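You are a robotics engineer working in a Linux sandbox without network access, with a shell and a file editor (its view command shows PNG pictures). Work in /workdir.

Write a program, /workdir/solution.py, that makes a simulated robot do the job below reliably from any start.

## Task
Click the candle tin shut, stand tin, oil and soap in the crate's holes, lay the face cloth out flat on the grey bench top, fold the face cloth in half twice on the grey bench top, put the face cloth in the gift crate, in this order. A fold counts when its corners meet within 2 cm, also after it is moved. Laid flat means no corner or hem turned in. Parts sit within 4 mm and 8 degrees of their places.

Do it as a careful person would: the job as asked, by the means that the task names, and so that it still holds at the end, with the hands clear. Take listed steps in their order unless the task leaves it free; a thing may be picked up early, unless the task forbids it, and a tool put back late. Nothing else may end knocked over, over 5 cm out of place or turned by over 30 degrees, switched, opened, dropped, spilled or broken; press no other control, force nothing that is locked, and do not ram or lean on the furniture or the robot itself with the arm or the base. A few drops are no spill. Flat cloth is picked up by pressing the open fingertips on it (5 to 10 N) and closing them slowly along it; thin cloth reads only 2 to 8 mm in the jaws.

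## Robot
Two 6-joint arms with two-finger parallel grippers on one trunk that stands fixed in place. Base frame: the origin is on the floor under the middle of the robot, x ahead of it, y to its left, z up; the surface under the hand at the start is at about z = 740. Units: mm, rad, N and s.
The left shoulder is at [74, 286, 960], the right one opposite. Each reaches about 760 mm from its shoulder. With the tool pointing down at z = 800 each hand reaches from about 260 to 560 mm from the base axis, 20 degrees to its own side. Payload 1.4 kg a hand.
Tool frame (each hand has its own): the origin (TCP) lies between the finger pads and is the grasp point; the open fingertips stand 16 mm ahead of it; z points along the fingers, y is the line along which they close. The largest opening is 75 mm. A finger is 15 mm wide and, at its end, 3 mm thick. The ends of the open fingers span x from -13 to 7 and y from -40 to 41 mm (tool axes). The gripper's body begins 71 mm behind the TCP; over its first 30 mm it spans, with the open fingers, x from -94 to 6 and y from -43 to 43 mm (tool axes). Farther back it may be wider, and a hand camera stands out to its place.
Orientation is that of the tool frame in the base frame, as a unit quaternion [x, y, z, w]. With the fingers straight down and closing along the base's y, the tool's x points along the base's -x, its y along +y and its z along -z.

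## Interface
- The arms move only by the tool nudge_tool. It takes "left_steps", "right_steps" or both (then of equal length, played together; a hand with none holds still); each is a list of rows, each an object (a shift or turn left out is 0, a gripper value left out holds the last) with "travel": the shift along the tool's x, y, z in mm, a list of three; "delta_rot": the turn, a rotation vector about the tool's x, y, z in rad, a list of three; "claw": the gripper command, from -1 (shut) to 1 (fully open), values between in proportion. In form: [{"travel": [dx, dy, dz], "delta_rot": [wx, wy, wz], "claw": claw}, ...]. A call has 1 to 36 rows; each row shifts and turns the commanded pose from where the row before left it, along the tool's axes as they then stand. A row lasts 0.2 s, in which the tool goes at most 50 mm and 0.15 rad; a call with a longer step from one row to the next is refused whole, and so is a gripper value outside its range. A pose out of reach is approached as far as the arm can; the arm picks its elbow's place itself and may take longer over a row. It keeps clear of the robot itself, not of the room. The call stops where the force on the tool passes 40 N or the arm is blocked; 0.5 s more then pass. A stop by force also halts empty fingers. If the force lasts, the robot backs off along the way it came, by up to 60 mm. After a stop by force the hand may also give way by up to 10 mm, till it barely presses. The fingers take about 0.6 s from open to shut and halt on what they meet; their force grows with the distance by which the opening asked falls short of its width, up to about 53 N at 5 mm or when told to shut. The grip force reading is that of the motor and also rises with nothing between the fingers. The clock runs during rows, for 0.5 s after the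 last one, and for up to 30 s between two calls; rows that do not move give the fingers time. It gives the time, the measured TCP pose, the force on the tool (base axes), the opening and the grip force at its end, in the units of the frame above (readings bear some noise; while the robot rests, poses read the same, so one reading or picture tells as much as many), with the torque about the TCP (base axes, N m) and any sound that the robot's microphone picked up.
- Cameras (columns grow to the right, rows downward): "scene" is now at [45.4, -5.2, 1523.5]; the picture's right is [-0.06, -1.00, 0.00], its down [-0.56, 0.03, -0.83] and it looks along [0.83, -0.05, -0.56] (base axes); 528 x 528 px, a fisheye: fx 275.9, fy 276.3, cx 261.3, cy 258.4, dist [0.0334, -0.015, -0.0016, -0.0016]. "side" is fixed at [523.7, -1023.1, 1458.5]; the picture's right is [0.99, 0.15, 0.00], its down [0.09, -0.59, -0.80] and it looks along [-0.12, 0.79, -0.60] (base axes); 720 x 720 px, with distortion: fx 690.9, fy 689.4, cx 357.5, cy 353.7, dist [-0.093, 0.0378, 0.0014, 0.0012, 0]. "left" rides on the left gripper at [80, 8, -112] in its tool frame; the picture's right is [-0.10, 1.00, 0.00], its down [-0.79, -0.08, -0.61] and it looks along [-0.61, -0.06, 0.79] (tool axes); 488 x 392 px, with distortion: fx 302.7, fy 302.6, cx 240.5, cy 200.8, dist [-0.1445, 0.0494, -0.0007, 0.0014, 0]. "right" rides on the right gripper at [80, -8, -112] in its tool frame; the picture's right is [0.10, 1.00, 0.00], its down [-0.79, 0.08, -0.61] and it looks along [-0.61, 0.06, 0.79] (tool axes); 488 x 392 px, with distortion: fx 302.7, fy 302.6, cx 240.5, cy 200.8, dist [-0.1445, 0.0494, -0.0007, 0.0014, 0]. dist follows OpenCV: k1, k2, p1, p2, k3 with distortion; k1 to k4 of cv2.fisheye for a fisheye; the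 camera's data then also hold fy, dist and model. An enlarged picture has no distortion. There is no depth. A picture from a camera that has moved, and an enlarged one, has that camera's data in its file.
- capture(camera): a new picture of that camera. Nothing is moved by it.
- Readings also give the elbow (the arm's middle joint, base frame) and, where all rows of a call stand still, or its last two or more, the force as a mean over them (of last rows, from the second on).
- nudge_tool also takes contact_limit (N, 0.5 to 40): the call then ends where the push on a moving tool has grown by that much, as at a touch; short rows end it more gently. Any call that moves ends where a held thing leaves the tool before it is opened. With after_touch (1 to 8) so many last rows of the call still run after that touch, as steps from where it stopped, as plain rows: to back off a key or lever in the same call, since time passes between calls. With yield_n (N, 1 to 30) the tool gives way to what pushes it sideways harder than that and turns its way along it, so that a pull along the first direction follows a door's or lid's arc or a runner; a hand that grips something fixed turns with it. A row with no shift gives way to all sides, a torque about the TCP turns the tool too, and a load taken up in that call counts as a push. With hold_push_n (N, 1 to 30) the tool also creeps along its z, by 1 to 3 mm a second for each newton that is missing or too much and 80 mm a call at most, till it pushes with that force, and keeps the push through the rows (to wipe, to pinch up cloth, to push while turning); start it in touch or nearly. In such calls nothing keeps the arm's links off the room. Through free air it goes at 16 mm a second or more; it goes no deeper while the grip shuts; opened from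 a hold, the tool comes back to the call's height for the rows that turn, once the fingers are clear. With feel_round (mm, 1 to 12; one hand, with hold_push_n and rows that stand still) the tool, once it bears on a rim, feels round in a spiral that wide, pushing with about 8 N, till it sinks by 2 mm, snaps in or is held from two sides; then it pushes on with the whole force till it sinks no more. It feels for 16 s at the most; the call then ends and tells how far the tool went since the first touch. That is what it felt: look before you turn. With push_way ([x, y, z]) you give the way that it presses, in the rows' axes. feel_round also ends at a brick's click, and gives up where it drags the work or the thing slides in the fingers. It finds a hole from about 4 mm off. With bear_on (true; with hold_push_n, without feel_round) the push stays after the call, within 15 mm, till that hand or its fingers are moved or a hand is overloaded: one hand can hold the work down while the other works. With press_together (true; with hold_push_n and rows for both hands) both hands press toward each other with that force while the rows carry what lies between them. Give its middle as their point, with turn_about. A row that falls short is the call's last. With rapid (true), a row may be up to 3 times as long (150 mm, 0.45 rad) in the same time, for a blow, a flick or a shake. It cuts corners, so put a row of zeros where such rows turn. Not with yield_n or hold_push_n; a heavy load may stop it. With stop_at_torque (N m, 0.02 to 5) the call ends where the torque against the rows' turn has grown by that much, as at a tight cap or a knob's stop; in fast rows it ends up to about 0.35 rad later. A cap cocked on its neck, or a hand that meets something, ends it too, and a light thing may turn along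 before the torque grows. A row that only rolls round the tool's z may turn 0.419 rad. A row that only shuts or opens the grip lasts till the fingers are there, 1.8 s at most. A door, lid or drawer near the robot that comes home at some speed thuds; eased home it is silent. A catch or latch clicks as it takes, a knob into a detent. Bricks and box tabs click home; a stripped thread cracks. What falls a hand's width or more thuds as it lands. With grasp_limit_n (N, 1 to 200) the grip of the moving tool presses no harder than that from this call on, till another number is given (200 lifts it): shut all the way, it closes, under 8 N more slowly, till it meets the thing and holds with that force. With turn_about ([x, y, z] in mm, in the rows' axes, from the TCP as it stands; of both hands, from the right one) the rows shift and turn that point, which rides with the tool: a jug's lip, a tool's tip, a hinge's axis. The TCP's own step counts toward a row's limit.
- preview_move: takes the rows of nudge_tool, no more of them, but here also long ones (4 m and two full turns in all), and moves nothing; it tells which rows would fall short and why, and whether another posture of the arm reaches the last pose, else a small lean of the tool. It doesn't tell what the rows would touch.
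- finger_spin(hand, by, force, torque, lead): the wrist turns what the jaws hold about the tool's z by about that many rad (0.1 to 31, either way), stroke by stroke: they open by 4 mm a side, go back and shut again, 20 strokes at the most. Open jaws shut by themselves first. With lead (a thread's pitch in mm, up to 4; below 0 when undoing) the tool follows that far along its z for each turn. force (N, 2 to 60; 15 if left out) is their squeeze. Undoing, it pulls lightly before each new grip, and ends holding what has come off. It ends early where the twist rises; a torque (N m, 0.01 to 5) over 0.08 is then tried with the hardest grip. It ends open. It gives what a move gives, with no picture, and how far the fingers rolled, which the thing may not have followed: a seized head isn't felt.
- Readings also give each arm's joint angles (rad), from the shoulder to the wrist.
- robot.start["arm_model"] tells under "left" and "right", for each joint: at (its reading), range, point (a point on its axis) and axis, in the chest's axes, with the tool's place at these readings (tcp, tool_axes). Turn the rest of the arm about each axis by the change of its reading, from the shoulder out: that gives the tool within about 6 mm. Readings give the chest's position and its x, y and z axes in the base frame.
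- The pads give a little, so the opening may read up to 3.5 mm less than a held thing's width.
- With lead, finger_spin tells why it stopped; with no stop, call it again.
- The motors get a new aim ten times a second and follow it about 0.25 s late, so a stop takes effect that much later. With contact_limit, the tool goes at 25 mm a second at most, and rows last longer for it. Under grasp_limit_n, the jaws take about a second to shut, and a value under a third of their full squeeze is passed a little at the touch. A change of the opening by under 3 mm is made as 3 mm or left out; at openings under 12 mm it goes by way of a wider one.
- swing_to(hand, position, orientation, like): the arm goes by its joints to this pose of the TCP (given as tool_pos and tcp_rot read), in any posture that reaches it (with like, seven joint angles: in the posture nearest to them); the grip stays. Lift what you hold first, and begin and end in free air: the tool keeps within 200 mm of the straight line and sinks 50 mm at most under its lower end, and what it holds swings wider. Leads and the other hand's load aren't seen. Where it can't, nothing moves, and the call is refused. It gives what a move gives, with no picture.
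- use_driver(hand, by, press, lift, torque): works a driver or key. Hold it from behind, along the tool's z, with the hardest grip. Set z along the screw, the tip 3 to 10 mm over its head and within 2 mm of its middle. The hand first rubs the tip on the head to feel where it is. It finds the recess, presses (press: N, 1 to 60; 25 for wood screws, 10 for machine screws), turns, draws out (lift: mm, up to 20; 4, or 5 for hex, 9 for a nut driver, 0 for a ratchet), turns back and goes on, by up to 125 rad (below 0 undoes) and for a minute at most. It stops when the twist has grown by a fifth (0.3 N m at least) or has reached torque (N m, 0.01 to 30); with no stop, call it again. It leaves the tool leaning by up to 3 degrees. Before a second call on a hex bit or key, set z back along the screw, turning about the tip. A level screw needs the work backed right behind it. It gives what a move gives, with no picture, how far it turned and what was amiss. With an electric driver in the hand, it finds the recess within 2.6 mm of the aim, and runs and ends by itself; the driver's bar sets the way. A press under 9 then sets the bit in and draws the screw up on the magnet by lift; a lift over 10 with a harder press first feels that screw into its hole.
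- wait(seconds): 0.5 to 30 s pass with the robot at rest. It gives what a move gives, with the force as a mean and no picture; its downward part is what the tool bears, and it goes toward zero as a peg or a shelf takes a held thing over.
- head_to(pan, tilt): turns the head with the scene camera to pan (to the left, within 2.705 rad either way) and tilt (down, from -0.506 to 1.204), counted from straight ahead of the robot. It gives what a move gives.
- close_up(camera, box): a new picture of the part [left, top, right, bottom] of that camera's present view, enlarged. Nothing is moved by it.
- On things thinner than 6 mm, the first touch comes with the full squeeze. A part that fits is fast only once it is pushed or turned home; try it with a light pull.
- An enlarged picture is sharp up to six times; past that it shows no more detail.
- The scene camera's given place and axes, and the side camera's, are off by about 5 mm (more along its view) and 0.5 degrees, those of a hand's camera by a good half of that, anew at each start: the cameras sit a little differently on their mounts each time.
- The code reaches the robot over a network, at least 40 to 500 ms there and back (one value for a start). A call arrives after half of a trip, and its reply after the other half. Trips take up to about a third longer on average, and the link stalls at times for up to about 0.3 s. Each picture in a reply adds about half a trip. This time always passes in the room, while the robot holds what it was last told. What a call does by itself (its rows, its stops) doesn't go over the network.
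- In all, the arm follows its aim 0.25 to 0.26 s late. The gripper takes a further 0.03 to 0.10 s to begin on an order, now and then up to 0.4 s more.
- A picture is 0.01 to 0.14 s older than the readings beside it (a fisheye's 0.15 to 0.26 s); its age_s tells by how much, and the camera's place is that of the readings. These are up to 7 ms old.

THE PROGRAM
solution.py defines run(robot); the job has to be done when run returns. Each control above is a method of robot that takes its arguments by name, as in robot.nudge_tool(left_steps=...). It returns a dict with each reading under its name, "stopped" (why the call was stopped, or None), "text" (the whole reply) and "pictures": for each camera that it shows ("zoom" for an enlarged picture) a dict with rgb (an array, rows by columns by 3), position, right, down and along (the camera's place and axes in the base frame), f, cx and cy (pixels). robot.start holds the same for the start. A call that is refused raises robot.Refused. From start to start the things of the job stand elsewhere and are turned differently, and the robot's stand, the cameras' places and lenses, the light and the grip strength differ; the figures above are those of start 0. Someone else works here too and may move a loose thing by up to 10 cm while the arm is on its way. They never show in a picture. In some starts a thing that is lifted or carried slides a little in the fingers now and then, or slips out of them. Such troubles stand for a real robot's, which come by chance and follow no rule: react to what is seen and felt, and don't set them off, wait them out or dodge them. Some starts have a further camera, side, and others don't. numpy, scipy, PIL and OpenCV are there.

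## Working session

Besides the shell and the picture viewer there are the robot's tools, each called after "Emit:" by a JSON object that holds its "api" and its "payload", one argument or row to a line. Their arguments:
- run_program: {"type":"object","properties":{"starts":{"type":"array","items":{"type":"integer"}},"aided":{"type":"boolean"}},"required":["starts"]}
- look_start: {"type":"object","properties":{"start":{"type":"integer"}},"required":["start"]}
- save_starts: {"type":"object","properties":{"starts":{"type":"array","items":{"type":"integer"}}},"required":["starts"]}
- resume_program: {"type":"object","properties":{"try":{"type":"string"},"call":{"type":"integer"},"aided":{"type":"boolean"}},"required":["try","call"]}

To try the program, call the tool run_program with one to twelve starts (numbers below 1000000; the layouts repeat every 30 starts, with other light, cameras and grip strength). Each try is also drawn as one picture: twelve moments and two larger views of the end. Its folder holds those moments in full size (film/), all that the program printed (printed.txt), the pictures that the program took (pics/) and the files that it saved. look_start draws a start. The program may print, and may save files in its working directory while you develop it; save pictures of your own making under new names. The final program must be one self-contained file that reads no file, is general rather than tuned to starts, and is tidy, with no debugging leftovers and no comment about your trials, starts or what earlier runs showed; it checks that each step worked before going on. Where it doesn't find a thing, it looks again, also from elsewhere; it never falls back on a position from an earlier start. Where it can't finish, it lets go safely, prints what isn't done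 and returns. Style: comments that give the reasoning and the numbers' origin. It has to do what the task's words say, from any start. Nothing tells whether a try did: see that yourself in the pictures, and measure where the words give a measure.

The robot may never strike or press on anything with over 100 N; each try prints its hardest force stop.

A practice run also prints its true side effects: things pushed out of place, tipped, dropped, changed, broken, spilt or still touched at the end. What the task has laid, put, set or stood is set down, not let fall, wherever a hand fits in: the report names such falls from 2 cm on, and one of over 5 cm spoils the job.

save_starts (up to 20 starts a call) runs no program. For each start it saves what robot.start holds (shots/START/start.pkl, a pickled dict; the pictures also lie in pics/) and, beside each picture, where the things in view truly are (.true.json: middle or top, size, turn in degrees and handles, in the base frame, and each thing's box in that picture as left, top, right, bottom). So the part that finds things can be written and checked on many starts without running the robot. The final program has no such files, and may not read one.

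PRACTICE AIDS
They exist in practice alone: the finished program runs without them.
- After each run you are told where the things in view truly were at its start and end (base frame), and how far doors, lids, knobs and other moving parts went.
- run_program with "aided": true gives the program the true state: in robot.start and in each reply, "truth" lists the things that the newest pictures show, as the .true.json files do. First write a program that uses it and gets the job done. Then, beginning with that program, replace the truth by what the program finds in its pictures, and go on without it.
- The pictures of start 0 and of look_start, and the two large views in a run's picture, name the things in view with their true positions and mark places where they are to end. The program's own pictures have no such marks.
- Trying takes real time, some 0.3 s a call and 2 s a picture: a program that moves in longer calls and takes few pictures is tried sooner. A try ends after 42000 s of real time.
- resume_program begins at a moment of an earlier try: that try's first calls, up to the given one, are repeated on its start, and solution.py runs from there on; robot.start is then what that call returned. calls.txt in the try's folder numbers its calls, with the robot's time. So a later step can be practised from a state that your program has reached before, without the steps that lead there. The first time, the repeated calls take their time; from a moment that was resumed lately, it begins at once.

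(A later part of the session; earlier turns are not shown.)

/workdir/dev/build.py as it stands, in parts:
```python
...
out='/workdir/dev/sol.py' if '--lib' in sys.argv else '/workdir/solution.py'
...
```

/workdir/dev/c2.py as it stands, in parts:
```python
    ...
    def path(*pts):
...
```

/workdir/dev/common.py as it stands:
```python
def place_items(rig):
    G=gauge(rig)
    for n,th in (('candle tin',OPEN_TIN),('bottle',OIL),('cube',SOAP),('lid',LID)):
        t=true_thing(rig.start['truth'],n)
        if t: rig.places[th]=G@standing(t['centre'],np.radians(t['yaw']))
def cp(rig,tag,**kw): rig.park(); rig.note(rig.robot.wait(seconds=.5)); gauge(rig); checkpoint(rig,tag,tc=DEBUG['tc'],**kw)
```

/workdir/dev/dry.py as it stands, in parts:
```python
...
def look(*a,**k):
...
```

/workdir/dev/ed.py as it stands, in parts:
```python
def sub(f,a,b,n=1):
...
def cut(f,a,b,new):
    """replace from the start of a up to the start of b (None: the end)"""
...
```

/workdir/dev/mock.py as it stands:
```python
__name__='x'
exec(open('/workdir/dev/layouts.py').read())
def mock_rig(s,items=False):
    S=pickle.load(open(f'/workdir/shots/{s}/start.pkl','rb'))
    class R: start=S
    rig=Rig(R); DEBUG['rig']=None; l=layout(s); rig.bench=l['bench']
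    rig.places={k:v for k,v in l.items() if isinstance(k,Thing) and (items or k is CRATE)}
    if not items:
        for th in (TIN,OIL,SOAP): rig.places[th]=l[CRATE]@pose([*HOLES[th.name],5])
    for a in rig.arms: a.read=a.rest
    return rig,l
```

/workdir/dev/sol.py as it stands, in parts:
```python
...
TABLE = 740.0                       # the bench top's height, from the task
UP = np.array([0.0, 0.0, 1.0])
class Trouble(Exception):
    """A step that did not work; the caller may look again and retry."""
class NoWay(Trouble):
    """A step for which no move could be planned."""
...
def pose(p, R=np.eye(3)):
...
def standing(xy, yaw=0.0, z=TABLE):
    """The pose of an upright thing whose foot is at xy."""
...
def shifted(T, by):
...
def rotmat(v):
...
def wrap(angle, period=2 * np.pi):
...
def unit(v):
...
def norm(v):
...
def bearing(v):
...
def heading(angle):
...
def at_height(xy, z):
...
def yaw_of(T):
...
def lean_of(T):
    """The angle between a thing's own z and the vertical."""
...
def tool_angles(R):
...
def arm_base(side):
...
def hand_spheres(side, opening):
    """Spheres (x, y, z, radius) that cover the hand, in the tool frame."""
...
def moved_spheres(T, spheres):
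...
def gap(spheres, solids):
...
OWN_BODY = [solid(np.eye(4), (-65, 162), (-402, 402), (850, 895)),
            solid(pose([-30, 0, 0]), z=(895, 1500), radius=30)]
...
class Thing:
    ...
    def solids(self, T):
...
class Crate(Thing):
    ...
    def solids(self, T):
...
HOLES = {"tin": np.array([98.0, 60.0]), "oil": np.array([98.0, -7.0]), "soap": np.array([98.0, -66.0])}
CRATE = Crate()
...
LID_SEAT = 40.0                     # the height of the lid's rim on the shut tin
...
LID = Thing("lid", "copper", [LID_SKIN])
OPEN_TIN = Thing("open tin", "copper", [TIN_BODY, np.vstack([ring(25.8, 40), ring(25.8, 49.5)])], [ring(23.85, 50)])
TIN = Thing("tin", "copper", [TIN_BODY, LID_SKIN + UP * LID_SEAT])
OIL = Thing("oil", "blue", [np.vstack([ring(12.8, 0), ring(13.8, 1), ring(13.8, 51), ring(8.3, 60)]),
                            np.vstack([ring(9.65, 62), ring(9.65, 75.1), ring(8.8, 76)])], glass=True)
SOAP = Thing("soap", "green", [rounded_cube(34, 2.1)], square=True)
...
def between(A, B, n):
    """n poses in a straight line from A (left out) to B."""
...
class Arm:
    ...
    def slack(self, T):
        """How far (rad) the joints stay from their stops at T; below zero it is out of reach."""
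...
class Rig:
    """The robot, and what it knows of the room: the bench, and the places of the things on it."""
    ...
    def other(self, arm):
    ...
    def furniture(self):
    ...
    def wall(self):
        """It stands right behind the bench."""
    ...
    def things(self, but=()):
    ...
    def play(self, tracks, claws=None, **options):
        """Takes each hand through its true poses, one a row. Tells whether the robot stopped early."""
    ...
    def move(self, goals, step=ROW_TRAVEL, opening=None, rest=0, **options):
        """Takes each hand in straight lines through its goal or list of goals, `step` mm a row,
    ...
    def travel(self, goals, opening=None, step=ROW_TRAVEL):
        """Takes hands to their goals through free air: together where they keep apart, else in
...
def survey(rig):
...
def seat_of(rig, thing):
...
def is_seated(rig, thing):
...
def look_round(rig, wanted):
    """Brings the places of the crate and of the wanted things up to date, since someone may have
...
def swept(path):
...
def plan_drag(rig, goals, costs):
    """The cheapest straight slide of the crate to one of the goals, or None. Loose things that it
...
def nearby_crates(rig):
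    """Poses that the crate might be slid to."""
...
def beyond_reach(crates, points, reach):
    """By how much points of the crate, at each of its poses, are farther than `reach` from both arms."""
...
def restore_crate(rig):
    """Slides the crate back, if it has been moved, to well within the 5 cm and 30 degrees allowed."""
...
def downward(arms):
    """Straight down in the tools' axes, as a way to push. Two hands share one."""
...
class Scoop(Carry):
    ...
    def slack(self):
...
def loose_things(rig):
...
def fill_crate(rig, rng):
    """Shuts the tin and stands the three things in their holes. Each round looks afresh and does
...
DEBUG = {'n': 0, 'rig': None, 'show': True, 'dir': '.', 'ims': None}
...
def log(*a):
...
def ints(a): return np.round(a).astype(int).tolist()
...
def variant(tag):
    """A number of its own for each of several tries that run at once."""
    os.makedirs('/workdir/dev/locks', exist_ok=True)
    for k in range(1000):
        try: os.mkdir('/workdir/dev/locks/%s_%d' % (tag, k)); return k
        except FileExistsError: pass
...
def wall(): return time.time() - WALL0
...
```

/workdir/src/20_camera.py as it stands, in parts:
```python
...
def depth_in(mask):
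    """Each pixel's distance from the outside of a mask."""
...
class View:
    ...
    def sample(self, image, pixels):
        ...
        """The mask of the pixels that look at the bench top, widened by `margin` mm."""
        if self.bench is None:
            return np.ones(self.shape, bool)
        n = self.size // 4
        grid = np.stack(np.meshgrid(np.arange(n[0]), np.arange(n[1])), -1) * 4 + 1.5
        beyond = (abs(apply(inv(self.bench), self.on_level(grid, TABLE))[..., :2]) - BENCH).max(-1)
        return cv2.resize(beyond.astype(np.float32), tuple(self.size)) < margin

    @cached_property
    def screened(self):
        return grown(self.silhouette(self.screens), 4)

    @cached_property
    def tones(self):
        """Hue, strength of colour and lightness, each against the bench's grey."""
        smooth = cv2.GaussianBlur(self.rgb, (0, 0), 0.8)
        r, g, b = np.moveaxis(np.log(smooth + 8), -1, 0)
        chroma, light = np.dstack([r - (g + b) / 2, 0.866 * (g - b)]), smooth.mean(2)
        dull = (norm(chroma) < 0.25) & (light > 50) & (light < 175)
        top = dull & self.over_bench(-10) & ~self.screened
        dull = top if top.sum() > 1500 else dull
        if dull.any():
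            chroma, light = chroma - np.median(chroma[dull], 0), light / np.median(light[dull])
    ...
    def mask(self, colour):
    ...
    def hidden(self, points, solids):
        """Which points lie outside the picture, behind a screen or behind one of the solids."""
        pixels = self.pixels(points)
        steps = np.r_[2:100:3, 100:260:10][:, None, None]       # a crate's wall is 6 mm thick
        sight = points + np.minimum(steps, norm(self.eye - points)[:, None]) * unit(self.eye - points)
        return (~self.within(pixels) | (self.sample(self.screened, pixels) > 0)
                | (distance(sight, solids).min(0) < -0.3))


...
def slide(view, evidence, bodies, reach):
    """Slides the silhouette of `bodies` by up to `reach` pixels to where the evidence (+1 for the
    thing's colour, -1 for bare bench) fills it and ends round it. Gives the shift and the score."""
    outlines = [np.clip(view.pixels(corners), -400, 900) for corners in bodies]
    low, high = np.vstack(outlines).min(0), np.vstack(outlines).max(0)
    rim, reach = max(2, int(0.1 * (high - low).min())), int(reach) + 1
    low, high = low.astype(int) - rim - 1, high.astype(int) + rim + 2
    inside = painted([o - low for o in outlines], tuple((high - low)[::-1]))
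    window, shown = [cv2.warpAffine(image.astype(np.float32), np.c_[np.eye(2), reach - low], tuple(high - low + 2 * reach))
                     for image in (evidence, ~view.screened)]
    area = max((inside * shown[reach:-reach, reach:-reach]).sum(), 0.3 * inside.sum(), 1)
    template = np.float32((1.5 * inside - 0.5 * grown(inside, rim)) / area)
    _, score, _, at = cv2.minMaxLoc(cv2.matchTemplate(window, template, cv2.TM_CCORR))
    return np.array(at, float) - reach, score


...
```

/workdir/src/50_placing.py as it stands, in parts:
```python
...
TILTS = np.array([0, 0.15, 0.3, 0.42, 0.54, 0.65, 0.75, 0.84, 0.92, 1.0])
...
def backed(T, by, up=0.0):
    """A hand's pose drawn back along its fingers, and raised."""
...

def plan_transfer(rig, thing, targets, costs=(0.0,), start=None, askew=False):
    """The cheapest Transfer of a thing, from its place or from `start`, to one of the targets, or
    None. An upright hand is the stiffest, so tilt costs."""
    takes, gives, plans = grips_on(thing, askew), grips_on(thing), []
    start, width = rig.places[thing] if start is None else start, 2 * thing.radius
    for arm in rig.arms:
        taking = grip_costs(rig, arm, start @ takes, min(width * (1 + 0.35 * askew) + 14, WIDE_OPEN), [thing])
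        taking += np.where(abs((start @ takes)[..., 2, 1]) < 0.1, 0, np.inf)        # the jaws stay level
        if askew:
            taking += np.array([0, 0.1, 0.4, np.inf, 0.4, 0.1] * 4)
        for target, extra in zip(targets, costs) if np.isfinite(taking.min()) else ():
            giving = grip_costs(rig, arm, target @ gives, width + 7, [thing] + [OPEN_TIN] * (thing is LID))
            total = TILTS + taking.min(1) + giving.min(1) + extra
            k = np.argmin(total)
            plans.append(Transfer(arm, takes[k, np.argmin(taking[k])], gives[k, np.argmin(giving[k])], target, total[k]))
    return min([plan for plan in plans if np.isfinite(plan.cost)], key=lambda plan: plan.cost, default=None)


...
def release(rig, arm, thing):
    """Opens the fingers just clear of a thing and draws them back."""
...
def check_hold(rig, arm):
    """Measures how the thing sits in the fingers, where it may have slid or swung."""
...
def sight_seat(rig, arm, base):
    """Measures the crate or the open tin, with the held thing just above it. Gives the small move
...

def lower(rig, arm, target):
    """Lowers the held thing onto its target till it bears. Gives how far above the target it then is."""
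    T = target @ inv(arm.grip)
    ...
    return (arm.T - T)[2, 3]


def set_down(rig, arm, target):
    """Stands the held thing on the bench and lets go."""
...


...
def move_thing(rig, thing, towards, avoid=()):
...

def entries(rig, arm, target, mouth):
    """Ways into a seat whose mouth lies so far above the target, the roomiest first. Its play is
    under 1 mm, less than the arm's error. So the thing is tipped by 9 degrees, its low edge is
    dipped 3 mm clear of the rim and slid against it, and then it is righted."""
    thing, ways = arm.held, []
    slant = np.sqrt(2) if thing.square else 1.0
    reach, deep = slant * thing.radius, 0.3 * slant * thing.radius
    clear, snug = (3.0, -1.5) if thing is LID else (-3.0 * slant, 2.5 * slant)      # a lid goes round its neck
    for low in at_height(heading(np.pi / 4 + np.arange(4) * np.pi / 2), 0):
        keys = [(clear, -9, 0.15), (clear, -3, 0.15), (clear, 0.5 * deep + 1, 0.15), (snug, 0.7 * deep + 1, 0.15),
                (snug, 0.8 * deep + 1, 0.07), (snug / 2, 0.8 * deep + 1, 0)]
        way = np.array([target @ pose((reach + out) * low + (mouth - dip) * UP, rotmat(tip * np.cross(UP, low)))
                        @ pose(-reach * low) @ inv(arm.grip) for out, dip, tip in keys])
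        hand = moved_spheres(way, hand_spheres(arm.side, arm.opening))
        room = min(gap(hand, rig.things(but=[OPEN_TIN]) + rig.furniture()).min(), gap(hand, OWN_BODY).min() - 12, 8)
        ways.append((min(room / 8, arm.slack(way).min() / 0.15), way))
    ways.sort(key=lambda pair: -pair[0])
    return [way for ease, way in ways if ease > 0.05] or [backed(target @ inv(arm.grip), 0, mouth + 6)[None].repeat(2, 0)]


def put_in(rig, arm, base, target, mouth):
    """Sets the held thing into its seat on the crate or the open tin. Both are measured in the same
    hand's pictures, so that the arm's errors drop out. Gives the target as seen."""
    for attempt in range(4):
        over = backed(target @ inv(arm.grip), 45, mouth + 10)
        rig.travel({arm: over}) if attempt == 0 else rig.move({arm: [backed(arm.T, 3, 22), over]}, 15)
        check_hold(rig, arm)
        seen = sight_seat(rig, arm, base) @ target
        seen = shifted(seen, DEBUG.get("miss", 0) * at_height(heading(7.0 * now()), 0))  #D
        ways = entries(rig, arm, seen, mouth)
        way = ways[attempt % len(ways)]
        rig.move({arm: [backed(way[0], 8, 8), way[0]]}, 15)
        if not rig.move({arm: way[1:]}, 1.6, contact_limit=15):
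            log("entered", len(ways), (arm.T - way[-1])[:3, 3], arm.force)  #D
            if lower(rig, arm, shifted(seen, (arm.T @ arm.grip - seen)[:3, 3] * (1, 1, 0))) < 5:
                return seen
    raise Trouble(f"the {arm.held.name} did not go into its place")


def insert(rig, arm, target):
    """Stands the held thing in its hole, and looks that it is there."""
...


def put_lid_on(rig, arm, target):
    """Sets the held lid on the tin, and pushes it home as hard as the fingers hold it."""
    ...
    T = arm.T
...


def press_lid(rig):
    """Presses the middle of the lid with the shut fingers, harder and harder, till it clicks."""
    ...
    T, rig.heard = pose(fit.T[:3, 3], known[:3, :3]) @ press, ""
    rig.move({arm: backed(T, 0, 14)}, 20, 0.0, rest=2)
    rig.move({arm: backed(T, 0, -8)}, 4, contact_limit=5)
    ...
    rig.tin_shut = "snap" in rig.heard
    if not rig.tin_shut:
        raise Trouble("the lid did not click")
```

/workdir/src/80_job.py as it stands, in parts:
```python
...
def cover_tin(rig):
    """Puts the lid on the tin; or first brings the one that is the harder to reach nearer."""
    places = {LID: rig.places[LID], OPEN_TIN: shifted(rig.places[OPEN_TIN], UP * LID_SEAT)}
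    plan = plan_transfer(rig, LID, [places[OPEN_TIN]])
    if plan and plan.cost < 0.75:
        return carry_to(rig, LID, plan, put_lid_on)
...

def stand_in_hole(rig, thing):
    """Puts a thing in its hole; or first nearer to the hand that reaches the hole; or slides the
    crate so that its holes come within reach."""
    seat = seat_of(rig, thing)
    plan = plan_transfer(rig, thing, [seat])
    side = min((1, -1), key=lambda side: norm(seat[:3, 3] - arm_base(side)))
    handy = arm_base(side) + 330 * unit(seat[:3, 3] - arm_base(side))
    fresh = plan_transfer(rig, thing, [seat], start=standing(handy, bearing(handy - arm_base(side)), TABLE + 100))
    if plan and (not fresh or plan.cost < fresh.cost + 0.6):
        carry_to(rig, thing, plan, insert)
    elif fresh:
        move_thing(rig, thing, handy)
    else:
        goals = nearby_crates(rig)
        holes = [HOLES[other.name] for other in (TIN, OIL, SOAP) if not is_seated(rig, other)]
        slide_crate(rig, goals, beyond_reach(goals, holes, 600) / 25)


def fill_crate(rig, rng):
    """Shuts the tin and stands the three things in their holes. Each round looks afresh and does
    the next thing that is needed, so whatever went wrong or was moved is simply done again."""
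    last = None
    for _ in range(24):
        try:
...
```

```bash
cd /workdir && cat dev/ed.py; python3 - <<'E'
import sys; sys.path.insert(0,'/workdir/dev')
from ed import *
f='/workdir/src/20_camera.py'
sub(f,'''    @cached_property
    def tones(self):''','''    @cached_property
    def veiled(self):
        """The pixels in which a screen or the cloth may hide a thing."""
        return self.screened | (depth_in(self.mask("pink")) > 3)

    @cached_property
    def tones(self):''')
sub(f,'''lie outside the picture, behind a screen or behind one of the solids."""''','''lie outside the picture, are veiled, or lie behind one of the solids."""''')
sub(f,'(self.sample(self.screened, pixels) > 0)','(self.sample(self.veiled, pixels) > 0)')
sub(f,'for image in (evidence, ~view.screened)]','for image in (evidence, ~view.veiled)]')
f='/workdir/src/50_placing.py'
sub(f,'def plan_transfer(rig, thing, targets, costs=(0.0,), start=None, askew=False):','def plan_transfer(rig, thing, targets, costs=(0.0,), start=None, askew=False, most_tilt=1.0):')
sub(f,'total = TILTS + taking.min(1)','total = np.where(TILTS <= most_tilt, TILTS, np.inf) + taking.min(1)')
cut(f,'def lower(rig','def set_down','''def leading(T, push):
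    """The aim at which a hand stays at T while it pushes straight down with so many newtons. Its
    wrist is soft, so a tilted hand would else shove the work away along its fingers."""
    lead = 2.3 * push * T[..., 2:3, 2] * T[..., :3, 2] * (1, 1, 0)
    return pose(T[..., :3, 3] + lead, rotmat(np.cross(lead, UP) / 240) @ T[..., :3, :3])


def push_down(rig, arm, push, rows, before=0.0):
    """Lowers a hand till it pushes with a force, or raises its push from what it was before."""
    T = arm.T
    rig.play({arm: np.concatenate([between(T, leading(T, push - before), 4)[np.minimum(np.arange(rows), 3)]])},
             hold_push_n=push, push_way=downward([arm]))
    log("pushed", push, (arm.T - T)[:3, 3], arm.force, rig.heard)  #D


''')
sub(f,'''    lower(rig, arm, target)
    rig.places[thing] = standing''','''    push_down(rig, arm, 2.0, 7)
    rig.places[thing] = standing''')
cut(f,'def entries(','def insert(','''def entries(rig, arm, target, mouth):
    """Ways into a seat whose mouth lies so far above the target, the easiest first. Its play is
    under 1 mm, less than the arm's error. So the thing is tipped, and its low edge is let down 4 mm
    clear of the rim, swept against it, righted, and eased off it again. The soft wrist takes up
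    what the sweep goes too far. The arm errs most along its reach, so that is the way to sweep."""
    thing, ways = arm.held, []
    slant, outward = np.sqrt(2) if thing.square else 1.0, bearing(target[:3, 3] - arm_base(arm.side))
    reach, tip = slant * thing.radius, 0.21 if thing is OIL else 0.16
    for angle in yaw_of(target) + np.pi / 4 + np.arange(4) * np.pi / 2 if thing.square else outward + np.arange(8) * np.pi / 4:
        low = at_height(heading(angle), 0)
        sweep = -low if thing is LID else low       # a lid goes round its neck
        keys = [(-4 * slant, 4, tip), (8, 4, tip), (6, 4, 0), (-5, 4, 0), (0, 4, 0), (-4, -6, tip), (0, -8, tip)]
        way = np.array([pose(target[:3, 3] + reach * low + out * sweep + (mouth + up) * UP, rotmat(lean * np.cross(UP, low)))
                        @ pose(-reach * low, target[:3, :3]) @ inv(arm.grip) for out, up, lean in keys])
        hand = moved_spheres(way, hand_spheres(arm.side, arm.opening))
        room = min(gap(hand, rig.things(but=[OPEN_TIN]) + rig.furniture()).min(), gap(hand, OWN_BODY).min() - 12, 6)
        ease = min(room / 6, arm.slack(way).min() / 0.12)
        ways.append((ease + 0.3 * np.cos(2 * (angle - outward)) + 0.05 * sweep[:2] @ heading(outward) if ease > 0 else -1, way[:5]))
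    ways.sort(key=lambda pair: -pair[0])
    return [way for ease, way in ways[:4] if ease > -1] or [backed(target @ inv(arm.grip), 0, mouth + 4)[None].repeat(5, 0)]


def put_in(rig, arm, base, target, mouth):
    """Sets the held thing into its seat on the crate or the open tin. Both are measured in the same
    hand's pictures, so that the arm's errors drop out. The joints have some play, so a correction
    is checked by another look. Gives the target as seen."""
    for attempt in range(4):
        over = backed(target @ inv(arm.grip), 45, mouth + 10)
        rig.travel({arm: over}) if attempt == 0 else rig.move({arm: [backed(arm.T, 3, 22), over]}, 15)
        check_hold(rig, arm)
        seen = sight_seat(rig, arm, base) @ target
        ways = entries(rig, arm, seen, mouth)
        way = ways[attempt % len(ways)]
        way = ways[DEBUG["way"] % len(ways)] if "way" in DEBUG else way  #D
        rig.move({arm: [backed(way[0], 4, 14), way[0]]}, 12)
        for _ in range(3 * (base is CRATE)):
            better = sight_seat(rig, arm, base) @ target
            way, seen = better @ inv(seen) @ way, better
            aside = at_height(heading(bearing(way[0, :3, 3] - arm_base(arm.side)) + np.pi / 2), 0)
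            miss = (way[0] - arm.T)[:3, 3] @ aside
            log("  aim", (way[0] - arm.T)[:3, 3], miss)  #D
            if abs(miss) < 1.3:
                break
            rig.move({arm: shifted(arm.T, miss * aside)})
        way = shifted(way, DEBUG.get("miss", np.zeros(3)))  #D
        way = leading(shifted(way, UP * (arm.T - way[0])[2, 3]), 3.0)
        track = np.concatenate([between(A, B, n) for A, B, n in zip([arm.T, way[0], *way, way[-1]], [way[0], way[0], *way[1:], way[-1]][:2] + list(way[1:]) + [way[-1]], (1, 4, 7, 5, 8, 3, 3))])
        rig.play({arm: track}, hold_push_n=3.0, push_way=downward([arm]))
        log("entered", len(ways), (arm.T @ arm.grip - seen)[:3, 3], np.degrees(lean_of(arm.T @ arm.grip)), arm.force)  #D
        if (arm.T @ arm.grip - seen)[2, 3] < 7:
            return seen
    raise Trouble(f"the {arm.held.name} did not go into its place")


''')
sub(f,'''        track = np.concatenate([between(A, B, n) for A, B, n in zip([arm.T, way[0], *way, way[-1]], [way[0], way[0], *way[1:], way[-1]][:2] + list(way[1:]) + [way[-1]], (1, 4, 7, 5, 8, 3, 3))])
''','''        keys = [arm.T, *way[[0, 0, 1, 2, 3, 4, 4]]]
        track = np.concatenate([between(A, B, n) for A, B, n in zip(keys, keys[1:], (1, 4, 7, 5, 8, 3, 3))])
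''')
sub(f,'''    rig.play({arm: np.concatenate([between(T, leading(T, push - before), 4)[np.minimum(np.arange(rows), 3)]])},
             hold_push_n=push, push_way=downward([arm]))''','''    track = between(T, leading(T, push - before), 4)[np.minimum(np.arange(rows), 3)]
    rig.play({arm: track}, hold_push_n=push, push_way=downward([arm]))''')
cut(f,'def put_lid_on(','def press_lid','''def push_home(rig, arm, pushes):
    """Pushes with one force after the other till a click is heard, and takes the push off again."""
    T, aim = arm.T, rig.aims[arm]
    for before, push in zip(pushes, pushes[1:]):
        if "snap" not in rig.heard:
            push_down(rig, arm, push, 10, before)
    return "snap" in rig.heard


def put_lid_on(rig, arm, target):
    """Sets the held lid on the tin, and pushes it home as hard as the fingers hold it."""
    rig.heard = ""
    put_in(rig, arm, OPEN_TIN, target, OPEN_TIN.height - LID_SEAT)
    rig.lid_on, rig.tin_shut = True, push_home(rig, arm, (3, 11, 19))
    rig.places[TIN] = rig.places.pop(OPEN_TIN)
    release(rig, arm, LID)


''')
E
grep -n "rig.move({arm: T}, 5)" src/*.py
```

```text
def sub(f,a,b,n=1):
    f='/workdir/'+f; s=open(f).read(); assert s.count(a)>=1,(f,a); open(f,'w').write(s.replace(a,b) if n==0 else s.replace(a,b,n))
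def cut(f,a,b,new):
    """replace from the start of a up to the start of b (None: the end)"""
    f='/workdir/'+f; s=open(f).read(); i=s.index(a); j=len(s) if b is None else s.index(b,i+1); open(f,'w').write(s[:i]+new+s[j:])
src/50_placing.py:267:    rig.move({arm: T}, 5)Traceback (most recent call last):
  File "<stdin>", line 4, in <module>
  File "/workdir/dev/ed.py", line 2, in sub
    f='/workdir/'+f; s=open(f).read(); assert s.count(a)>=1,(f,a); open(f,'w').write(s.replace(a,b) if n==0 else s.replace(a,b,n))
                       ~~~~^^^
FileNotFoundError: [Errno 2] No such file or directory: '/workdir//workdir/src/20_camera.py'
```

```bash
cd /workdir && python3 - <<'E'
import sys; sys.path.insert(0,'/workdir/dev')
from ed import *
f='src/20_camera.py'
sub(f,'''    @cached_property
    def tones(self):''','''    @cached_property
    def veiled(self):
        """The pixels in which a screen or the cloth may hide a thing."""
        return self.screened | (depth_in(self.mask("pink")) > 3)

    @cached_property
    def tones(self):''')
sub(f,'''lie outside the picture, behind a screen or behind one of the solids."""''','''lie outside the picture, are veiled, or lie behind one of the solids."""''')
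sub(f,'(self.sample(self.screened, pixels) > 0)','(self.sample(self.veiled, pixels) > 0)')
sub(f,'for image in (evidence, ~view.screened)]','for image in (evidence, ~view.veiled)]')
f='src/50_placing.py'
sub(f,'def plan_transfer(rig, thing, targets, costs=(0.0,), start=None, askew=False):','def plan_transfer(rig, thing, targets, costs=(0.0,), start=None, askew=False, most_tilt=1.0):')
sub(f,'total = TILTS + taking.min(1)','total = np.where(TILTS <= most_tilt, TILTS, np.inf) + taking.min(1)')
cut(f,'def lower(rig','def set_down','''def leading(T, push):
    """The aim at which a hand stays at T while it pushes straight down with so many newtons. Its
    wrist is soft, so a tilted hand would else shove the work away along its fingers."""
    lead = 2.3 * push * T[..., 2:3, 2] * T[..., :3, 2] * (1, 1, 0)
    return pose(T[..., :3, 3] + lead, rotmat(np.cross(lead, UP) / 240) @ T[..., :3, :3])


def push_down(rig, arm, push, rows, before=0.0):
    """Lowers a hand till it pushes with a force, or changes its push from what it was before."""
    T = arm.T
    track = between(T, leading(T, push - before), 4)[np.minimum(np.arange(rows), 3)]
    rig.play({arm: track}, hold_push_n=push, push_way=downward([arm]))
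    log("pushed", push, (arm.T - T)[:3, 3], arm.force, rig.heard)  #D


''')
sub(f,'''    lower(rig, arm, target)
    rig.places[thing] = standing''','''    push_down(rig, arm, 2.0, 7)
    rig.places[thing] = standing''')
cut(f,'def entries(','def insert(','''def entries(rig, arm, target, mouth):
    """Ways into a seat whose mouth lies so far above the target, the easiest first. Its play is
    under 1 mm, less than the arm's error. So the thing is tipped, and its low edge is let down 4 mm
    clear of the rim, swept against it, righted, and eased off it again. The soft wrist takes up
    what the sweep goes too far. The arm errs most along its reach, so that is the way to sweep."""
    thing, ways = arm.held, []
    slant, outward = np.sqrt(2) if thing.square else 1.0, bearing(target[:3, 3] - arm_base(arm.side))
    reach, tip = slant * thing.radius, 0.21 if thing is OIL else 0.16
    corners = yaw_of(target) + np.pi / 4 + np.arange(4) * np.pi / 2
    for angle in corners if thing.square else outward + np.arange(8) * np.pi / 4:
        low = at_height(heading(angle), 0)
        sweep = -low if thing is LID else low       # a lid goes round its neck
        keys = [(-4 * slant, 4, tip), (8, 4, tip), (6, 4, 0), (-5, 4, 0), (0, 4, 0), (-4, -6, tip), (0, -8, tip)]
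        way = np.array([pose(target[:3, 3] + reach * low + out * sweep + (mouth + up) * UP, rotmat(lean * np.cross(UP, low)))
                        @ pose(-reach * low, target[:3, :3]) @ inv(arm.grip) for out, up, lean in keys])
        hand = moved_spheres(way, hand_spheres(arm.side, arm.opening))
        room = min(gap(hand, rig.things(but=[OPEN_TIN]) + rig.furniture()).min(), gap(hand, OWN_BODY).min() - 12, 6)
        ease = min(room / 6, arm.slack(way).min() / 0.12)
        if ease > 0:
            ways.append((ease + 0.3 * np.cos(2 * (angle - outward)) + 0.05 * sweep[:2] @ heading(outward), way[:5]))
    ways.sort(key=lambda pair: -pair[0])
    return [way for _, way in ways[:4]] or [backed(target @ inv(arm.grip), 0, mouth + 4)[None].repeat(5, 0)]


def put_in(rig, arm, base, target, mouth):
    """Sets the held thing into its seat on the crate or the open tin. Both are measured in the same
    hand's pictures, so that the arm's errors drop out. The joints have some play, so a correction
    is checked by another look. Gives the target as seen."""
    for attempt in range(4):
        over = backed(target @ inv(arm.grip), 45, mouth + 10)
        rig.travel({arm: over}) if attempt == 0 and not DEBUG.get("again") else rig.move({arm: [backed(arm.T, 0, 24), over]}, 15)
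        check_hold(rig, arm)
        seen = sight_seat(rig, arm, base) @ target
        ways = entries(rig, arm, seen, mouth)
        way = ways[attempt % len(ways)]
        way = ways[DEBUG["way"] % len(ways)] if "way" in DEBUG else way  #D
        rig.move({arm: [backed(way[0], 4, 14), way[0]]}, 12)
        for _ in range(3 * (base is CRATE)):
            better = sight_seat(rig, arm, base) @ target
            way, seen = better @ inv(seen) @ way, better
            aside = at_height(heading(bearing(way[0, :3, 3] - arm_base(arm.side)) + np.pi / 2), 0)
            miss = (way[0] - arm.T)[:3, 3] @ aside
            log("  aim", (way[0] - arm.T)[:3, 3], miss)  #D
            if abs(miss) < 1.3:
                break
            rig.move({arm: shifted(arm.T, miss * aside)})
        way = shifted(way, DEBUG.get("miss", np.zeros(3)))  #D
        way = leading(shifted(way, UP * (arm.T - way[0])[2, 3]), 3.0)
        keys = [arm.T, *way[[0, 0, 1, 2, 3, 4, 4]]]
        track = np.concatenate([between(A, B, n) for A, B, n in zip(keys, keys[1:], (1, 4, 7, 5, 8, 3, 3))])
        rig.play({arm: track}, hold_push_n=3.0, push_way=downward([arm]))
        log("entered", arm.held.name, len(ways), np.degrees(tool_angles(way[0, :3, :3]) - tool_angles(way[-1, :3, :3])), (arm.T @ arm.grip - seen)[:3, 3], np.degrees(lean_of(arm.T @ arm.grip)), arm.force)  #D
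        if (arm.T @ arm.grip - seen)[2, 3] < 7:
            return seen
        if DEBUG.get("once"): return None  #D
    raise Trouble(f"the {arm.held.name} did not go into its place")


''')
cut(f,'def put_lid_on(','def press_lid','''def push_home(rig, arm, before, pushes):
    """Pushes with one force after the other till a click is heard, and takes the push off again."""
    for push in pushes:
        if "snap" not in rig.heard:
            push_down(rig, arm, push, 10, before)
            before = push
    push_down(rig, arm, 1.0, 7, before)
    return "snap" in rig.heard


def put_lid_on(rig, arm, target):
    """Sets the held lid on the tin, and pushes it home as hard as the fingers hold it."""
    rig.heard = ""
    put_in(rig, arm, OPEN_TIN, target, OPEN_TIN.height - LID_SEAT)
    rig.lid_on, rig.tin_shut = True, push_home(rig, arm, 3.0, (11, 19))
    rig.places[TIN] = rig.places.pop(OPEN_TIN)
    release(rig, arm, LID)


''')
cut(f,'    rig.move({arm: backed(T, 0, 14)}, 20, 0.0, rest=2)','    if not rig.tin_shut:','''    rig.move({arm: backed(T, 0, 12)}, 20, 0.0, rest=2)
    push_down(rig, arm, 4.0, 8)
    rig.tin_shut = push_home(rig, arm, 4.0, (19, 25, 30))
    rig.move({arm: [backed(T, 0, 14), backed(T, 25, 16)]}, 15)
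''')
f='src/80_job.py'
sub(f,'''[places[OPEN_TIN]])
    if plan and plan.cost < 0.75:''','''[places[OPEN_TIN]], most_tilt=0.45)
    if plan and plan.cost < 0.75:''')
cut(f,'def stand_in_hole','def fill_crate','''def stand_in_hole(rig, thing):
    """Puts a thing in its hole; or first nearer to the hand that reaches the hole; or slides the
    crate so that its holes come within reach. Tilted by more than 37 degrees, a hand's camera is
    too low to see a hole well."""
    seat = seat_of(rig, thing)
    side = min((1, -1), key=lambda side: norm(seat[:3, 3] - arm_base(side)))
    handy = arm_base(side) + 330 * unit(seat[:3, 3] - arm_base(side))
    start = standing(handy, bearing(handy - arm_base(side)), TABLE + 100)
    holes = [HOLES[other.name] for other in (TIN, OIL, SOAP) if not is_seated(rig, other)]
    for tilt in (0.65, 1.0):
        plan, fresh = [plan_transfer(rig, thing, [seat], start=T, most_tilt=tilt) for T in (None, start)]
        if plan and (not fresh or plan.cost < fresh.cost + 0.6):
            return carry_to(rig, thing, plan, insert)
        if fresh:
            return move_thing(rig, thing, handy)
        goals = nearby_crates(rig)
        costs = beyond_reach(goals, holes, 560) / 25
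        if beyond_reach(rig.places[CRATE], holes, 560) > 20 and plan_drag(rig, goals, costs):
            return slide_crate(rig, goals, costs)
    raise NoWay(f"no hand can stand the {thing.name} in its hole")


''')
E
cat > dev/f4.py <<'E'
exec(open('/workdir/dev/mock.py').read())
import sys
def carry_to(rig,thing,plan,deliver):
    tilt=np.degrees(tool_angles(plan.give[:3,:3])[1]); arm=plan.arm; n=''
    if deliver is not set_down:
        arm.held,arm.grip,arm.opening=thing,inv(plan.give),2*thing.radius; del rig.places[thing]
        ways=entries(rig,arm,plan.target,10 if thing is LID else 17); n='w%d'%(len(ways) if norm((ways[0][0]-ways[0][1])[:3,3])>1 else 0); arm.held=None; arm.opening=75.
    out.append('%s%s %s%.0f/%.1f %s'%('move '*(deliver is set_down),thing.name,arm.name[0],tilt,plan.cost,n))
    if deliver is put_lid_on: rig.lid_on=rig.tin_shut=True; rig.places[TIN]=rig.places.pop(OPEN_TIN)
    else: rig.places[thing]=plan.target
def slide_crate(rig,goals,costs):
    drag=plan_drag(rig,goals,costs)
    if drag is None: raise NoWay('slide')
    if drag.blocking: return move_thing(rig, drag.blocking[0], rig.places[drag.blocking[0]][:3, 3], swept(drag.path))
    seated=[t for t in (TIN,OIL,SOAP) if is_seated(rig,t)]; c=rig.places[CRATE]; rig.crate_home=c if rig.crate_home is None else rig.crate_home
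    out.append('SLIDE %s %s %.0f'%(drag.arm.name[0],ints((drag.path[-1]-c)[:2,3]),np.degrees(wrap(yaw_of(drag.path[-1])-yaw_of(c)))))
    rig.places[CRATE]=drag.path[-1]; rig.places.update({t:seat_of(rig,t) for t in seated})
def rigid(rig):
    for _ in range(12):
        todo=[t for t in (TIN,OIL,SOAP) if not is_seated(rig,t)]
        if not todo: break
        cover_tin(rig) if not rig.lid_on else stand_in_hole(rig,todo[0])
if sys.argv[0].endswith('f4.py'):
  for s in eval(sys.argv[1]):
    rig,l=mock_rig(s,True); t=time.time(); out=[]
    if len(rig.places)<5: print(s,'missing',[k.name for k in rig.places]); continue
    try: rigid(rig)
    except Trouble as e: out.append('TROUBLE %s'%e)
    print(s,' | '.join(out),'%.0f s'%(time.time()-t),flush=True)
E
python3 dev/build.py --lib; head -8 dev/layouts.py; (timeout 500 python3 dev/f4.py "range(0,30,2)" > /tmp/a.txt 2>&1 &  timeout 500 python3 dev/f4.py "range(1,30,2)" > /tmp/b.txt 2>&1; wait); sort -n /tmp/a.txt /tmp/b.txt
```

```text
/workdir/dev/sol.py 2689 lines
exec(open('/workdir/dev/sol.py').read())
import json,glob
def truth_of(s):
    T={}
    for f in sorted(glob.glob(f'/workdir/shots/{s}/pics/*.true.json')):
        d=json.load(open(f)); d=d['things'] if isinstance(d,dict) else d
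        for t in d: T[t['name']+('_top' if 'top' in t else '')]=t
    return T
0 lid r0/0.1 w4 | SLIDE r [-131, -16] -1 | tin r17/0.3 w4 | oil r17/0.3 w4 | soap r24/0.7 w3 0 s
1 lid r0/0.3 w4 | SLIDE r [-48, 29] -34 | tin r24/0.4 w4 | oil r0/0.1 w4 | soap r0/0.3 w4 2 s
2 lid l0/0.0 w4 | tin r17/0.3 w4 | oil r24/0.4 w4 | soap r0/0.3 w2 0 s
3 lid r0/0.0 w4 | tin r0/0.0 w4 | oil r0/0.0 w4 | soap r0/0.3 w3 0 s
4 lid r0/0.0 w4 | tin r24/0.4 w4 | oil r0/0.1 w4 | soap r0/0.3 w4 0 s
5 lid r0/0.0 w4 | tin r0/0.0 w4 | oil r0/0.0 w4 | soap r0/0.3 w2 0 s
6 lid r0/0.0 w4 | tin r24/0.4 w4 | move oil l57/1.3  | oil r0/0.3 w4 | soap r9/0.5 w4 0 s
7 lid r0/0.0 w4 | tin r0/0.1 w4 | oil r0/0.3 w4 | soap r24/0.8 w2 0 s
8 lid r0/0.0 w4 | tin r24/0.4 w4 | oil l31/0.5 w4 | move soap r24/0.4  | soap l31/1.0 w2 1 s
9 lid r0/0.0 w4 | SLIDE r [-158, 28] 36 | tin r0/0.1 w4 | oil r17/0.3 w4 | soap r31/0.8 w3 1 s
10 lid r0/0.0 w4 | tin r0/0.0 w4 | oil r0/0.0 w4 | soap r0/0.3 w2 0 s
11 lid r0/0.0 w4 | tin r24/0.5 w4 | oil r31/0.5 w4 | SLIDE r [-81, 5] -2 | soap r24/0.7 w3 0 s
12 lid l0/0.0 w4 | tin r37/0.7 w4 | oil r0/0.2 w4 | soap r9/0.5 w2 0 s
13 lid r24/0.4 w4 | tin r24/0.4 w4 | oil r0/0.2 w4 | soap r0/0.4 w3 0 s
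14 lid r0/0.0 w4 | tin r9/0.3 w4 | oil r24/0.4 w4 | soap r37/0.9 w3 0 s
15 lid r0/0.0 w4 | tin r31/0.6 w4 | oil r17/0.3 w4 | soap r0/0.4 w4 0 s
16 lid l0/0.1 w4 | tin r24/0.4 w4 | oil r24/0.4 w4 | soap r31/0.8 w3 0 s
17 lid r0/0.0 w4 | tin r0/0.0 w4 | oil r0/0.1 w4 | soap r17/0.6 w3 0 s
18 lid r0/0.0 w4 | tin r37/0.7 w4 | oil r31/0.5 w4 | move soap r53/1.0  | soap r31/0.9 w2 0 s
19 lid l0/0.0 w4 | tin l31/0.5 w4 | oil l37/0.7 w4 | move soap l53/1.6  | soap l9/0.5 w3 0 s
20 lid r0/0.0 w4 | tin r0/0.0 w4 | oil r0/0.0 w4 | soap r9/0.5 w3 0 s
21 lid r0/0.0 w4 | tin r9/0.2 w4 | oil r0/0.0 w4 | soap r0/0.3 w2 0 s
22 lid r0/0.0 w4 | tin r17/0.3 w4 | oil r24/0.5 w4 | move soap r0/0.1  | soap r37/1.5 w2 0 s
23 lid r0/0.0 w4 | tin r0/0.0 w4 | oil r9/0.2 w4 | soap r24/0.7 w3 0 s
24 move lid r31/0.8  | lid l0/0.0 w4 | SLIDE l [-244, 167] -4 | tin l24/0.4 w4 | oil r24/0.4 w4 | soap r17/0.6 w4 1 s
25 lid r0/0.0 w4 | SLIDE r [-102, 7] -25 | tin r24/0.4 w4 | oil r17/0.3 w4 | soap r17/0.6 w3 1 s
26 lid r0/0.0 w4 | tin r0/0.1 w4 | oil r17/0.3 w4 | soap r24/0.7 w3 0 s
27 lid r0/0.0 w4 | SLIDE l [-260, 276] 7 | tin l17/0.3 w4 | oil r37/0.7 w4 | soap r24/0.8 w2 1 s
28 lid r0/0.3 w4 | tin r0/0.5 w4 | oil r0/0.0 w4 | soap r0/0.3 w4 0 s
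29 lid r0/0.0 w4 | tin r37/0.9 w4 | oil r37/0.8 w4 | soap r37/1.0 w2 0 s
```

```bash
cd /workdir && cat > dev/r2.py <<'E'
_put_in=put_in
def put_in(rig,arm,base,target,mouth):
    if base is CRATE and wall()<DEBUG['reps']:
        rng=np.random.default_rng(int(rig.time))
        for k in range(3):
            DEBUG.update(once=True,way=k%2,miss=at_height((0,2.,2.)[k]*heading(rng.uniform(0,7)),0)); log('TRIAL',k,DEBUG['miss'])
            log('RESULT',arm.held.name,k,_put_in(rig,arm,base,target,mouth) is not None); DEBUG['again']=True
        for k in ('once','way','miss'): del DEBUG[k]
    try: return _put_in(rig,arm,base,target,mouth)
    finally: DEBUG['again']=False
def run(robot):
    DEBUG['wall']=1500; DEBUG['reps']=1150
    rig=Rig(robot); survey(rig); rng=np.random.default_rng(0)
    look_round(rig,loose_things(rig)); cp(rig,'cal')
    fill_crate(rig,rng); cp(rig,'filled'); restore_crate(rig); print('done',rig.time,wall())
E
python3 dev/build.py dev/common.py dev/r2.py
```

```text
/workdir/solution.py 2719 lines
```

Emit:
{"api": "run_program", "payload": {
  "starts": [0,3,13,29],
  "aided": true
}}

```text
start 0: the program ran to its end; ended at 446 s after 247 calls; force stops 0; side effects: none; picture: runs/032_start0/film.png
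truly, at the start (base frame, mm): gift crate middle [620.0, -352.0, 760.0], turned 7.0 degrees; copper candle tin middle [496.0, -80.0, 765.0], turned -51.0 degrees; bath oil bottle middle [429.0, -222.0, 778.0], turned 119.0 degrees; soap cube middle [397.0, -542.0, 757.0], turned -177.0 degrees; copper tin lid middle [398.0, -325.0, 746.0], turned -107.0 degrees; face cloth middle [575.0, 29.0, 762.0], its own corners [[608.0, 85.0, 743.0], [513.0, 42.0, 743.0], [528.0, -123.0, 743.0], [637.0, 88.0, 743.0]], 32% lying open; grey bench top top [573.0, -50.0, 740.0], turned -90.0 degrees; gift crate top [583.0, -357.0, 745.0], turned 7.0 degrees
truly, at the end (base frame, mm): gift crate middle [620.0, -352.0, 760.0], turned 8.0 degrees; copper candle tin middle [709.0, -280.0, 770.0], turned -89.0 degrees; bath oil bottle middle [719.0, -345.0, 783.0], turned 127.0 degrees; soap cube middle [726.0, -404.0, 762.0], turned -172.0 degrees; copper tin lid middle [709.0, -280.0, 791.0], turned -144.0 degrees; face cloth middle [575.0, 29.0, 762.0], its own corners [[608.0, 85.0, 743.0], [513.0, 42.0, 743.0], [528.0, -123.0, 743.0], [637.0, 88.0, 743.0]], 32% lying open; grey bench top top [573.0, -50.0, 740.0], turned -90.0 degrees; gift crate top [582.0, -358.0, 745.0], turned 8.0 degrees
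done 444.5 1457.907478094101

start 3: the program ran to its end; ended at 363 s after 217 calls; force stops 0; side effects: none; picture: runs/032_start3/film.png
truly, at the start (base frame, mm): gift crate middle [523.0, -332.0, 760.0], turned 133.0 degrees; copper candle tin middle [259.0, -358.0, 765.0], turned -14.0 degrees; bath oil bottle middle [231.0, -285.0, 778.0], turned 8.0 degrees; soap cube middle [276.0, -484.0, 757.0], turned -59.0 degrees; copper tin lid middle [298.0, -268.0, 746.0], turned -83.0 degrees; face cloth middle [462.0, 2.0, 765.0], its own corners [[470.0, 77.0, 743.0], [416.0, -7.0, 743.0], [492.0, -147.0, 743.0], [484.0, 78.0, 743.0]], 28% lying open; gift crate top [549.0, -360.0, 745.0], turned 133.0 degrees
truly, at the end (base frame, mm): gift crate middle [524.0, -333.0, 760.0], turned 133.0 degrees; copper candle tin middle [414.0, -303.0, 770.0], turned 37.0 degrees; bath oil bottle middle [461.0, -257.0, 783.0], turned -129.0 degrees; soap cube middle [505.0, -217.0, 762.0], turned -137.0 degrees; copper tin lid middle [414.0, -303.0, 791.0], turned -14.0 degrees; face cloth middle [462.0, 2.0, 765.0], its own corners [[470.0, 77.0, 743.0], [416.0, -7.0, 743.0], [492.0, -147.0, 743.0], [484.0, 78.0, 743.0]], 28% lying open; gift crate top [550.0, -360.0, 745.0], turned 133.0 degrees
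done 361.9 1224.3920302391052

start 13: the program ran to its end; ended at 403 s after 205 calls; force stops 0; side effects: none; picture: runs/032_start13/film.png
truly, at the start (base frame, mm): gift crate middle [630.0, -238.0, 760.0], turned -126.0 degrees; copper candle tin middle [512.0, 12.0, 765.0], turned -168.0 degrees; bath oil bottle middle [343.0, -402.0, 778.0], turned -151.0 degrees; soap cube middle [373.0, -312.0, 757.0], turned 54.0 degrees; copper tin lid middle [367.0, -204.0, 746.0], turned -159.0 degrees; face cloth middle [450.0, 103.0, 767.0], its own corners [[495.0, 150.0, 743.0], [397.0, 108.0, 743.0], [387.0, -40.0, 743.0], [522.0, 148.0, 743.0]], 28% lying open; grey bench top top [573.0, 50.0, 740.0], turned -90.0 degrees; gift crate top [652.0, -208.0, 745.0], turned -126.0 degrees
truly, at the end (base frame, mm): gift crate middle [628.0, -237.0, 760.0], turned -126.0 degrees; copper candle tin middle [619.0, -351.0, 770.0], turned -160.0 degrees; bath oil bottle middle [565.0, -313.0, 783.0], turned -38.0 degrees; soap cube middle [517.0, -277.0, 762.0], turned 54.0 degrees; copper tin lid middle [619.0, -351.0, 791.0], turned -153.0 degrees; face cloth middle [397.0, 215.0, 746.0], its own corners [[321.0, 418.0, 744.0], [516.0, 225.0, 743.0], [373.0, -7.0, 754.0], [517.0, 241.0, 750.0]], 53% lying open; grey bench top top [573.0, 50.0, 740.0], turned -90.0 degrees; gift crate top [650.0, -207.0, 745.0], turned -126.0 degrees
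done 400.6 1459.0045461654663

start 29: the program ran to its end; ended at 349 s after 251 calls; force stops 0; side effects: none; picture: runs/032_start29/film.png
truly, at the start (base frame, mm): gift crate middle [542.0, -503.0, 760.0], turned -17.0 degrees; copper candle tin middle [345.0, -281.0, 765.0], turned 98.0 degrees; bath oil bottle middle [254.0, -355.0, 778.0], turned -105.0 degrees; soap cube middle [338.0, -643.0, 757.0], turned 38.0 degrees; copper tin lid middle [293.0, -442.0, 746.0], turned 4.0 degrees; face cloth middle [415.0, -159.0, 765.0], its own corners [[469.0, -111.0, 743.0], [365.0, -133.0, 743.0], [350.0, -251.0, 784.0], [504.0, -121.0, 745.0]], 28% lying open; grey bench top top [473.0, -150.0, 740.0], turned -90.0 degrees; gift crate top [506.0, -492.0, 745.0], turned -17.0 degrees
truly, at the end (base frame, mm): gift crate middle [546.0, -501.0, 760.0], turned -18.0 degrees; copper candle tin middle [657.0, -474.0, 770.0], turned 57.0 degrees; bath oil bottle middle [638.0, -538.0, 783.0], turned -27.0 degrees; soap cube middle [621.0, -593.0, 762.0], turned 72.0 degrees; copper tin lid middle [657.0, -474.0, 791.0], turned -11.0 degrees; face cloth middle [414.0, -160.0, 765.0], its own corners [[469.0, -111.0, 743.0], [365.0, -133.0, 743.0], [337.0, -285.0, 743.0], [504.0, -121.0, 745.0]], 30% lying open; grey bench top top [473.0, -150.0, 740.0], turned -90.0 degrees; gift crate top [510.0, -490.0, 745.0], turned -18.0 degrees
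done 348.6 1321.8925805091858
```

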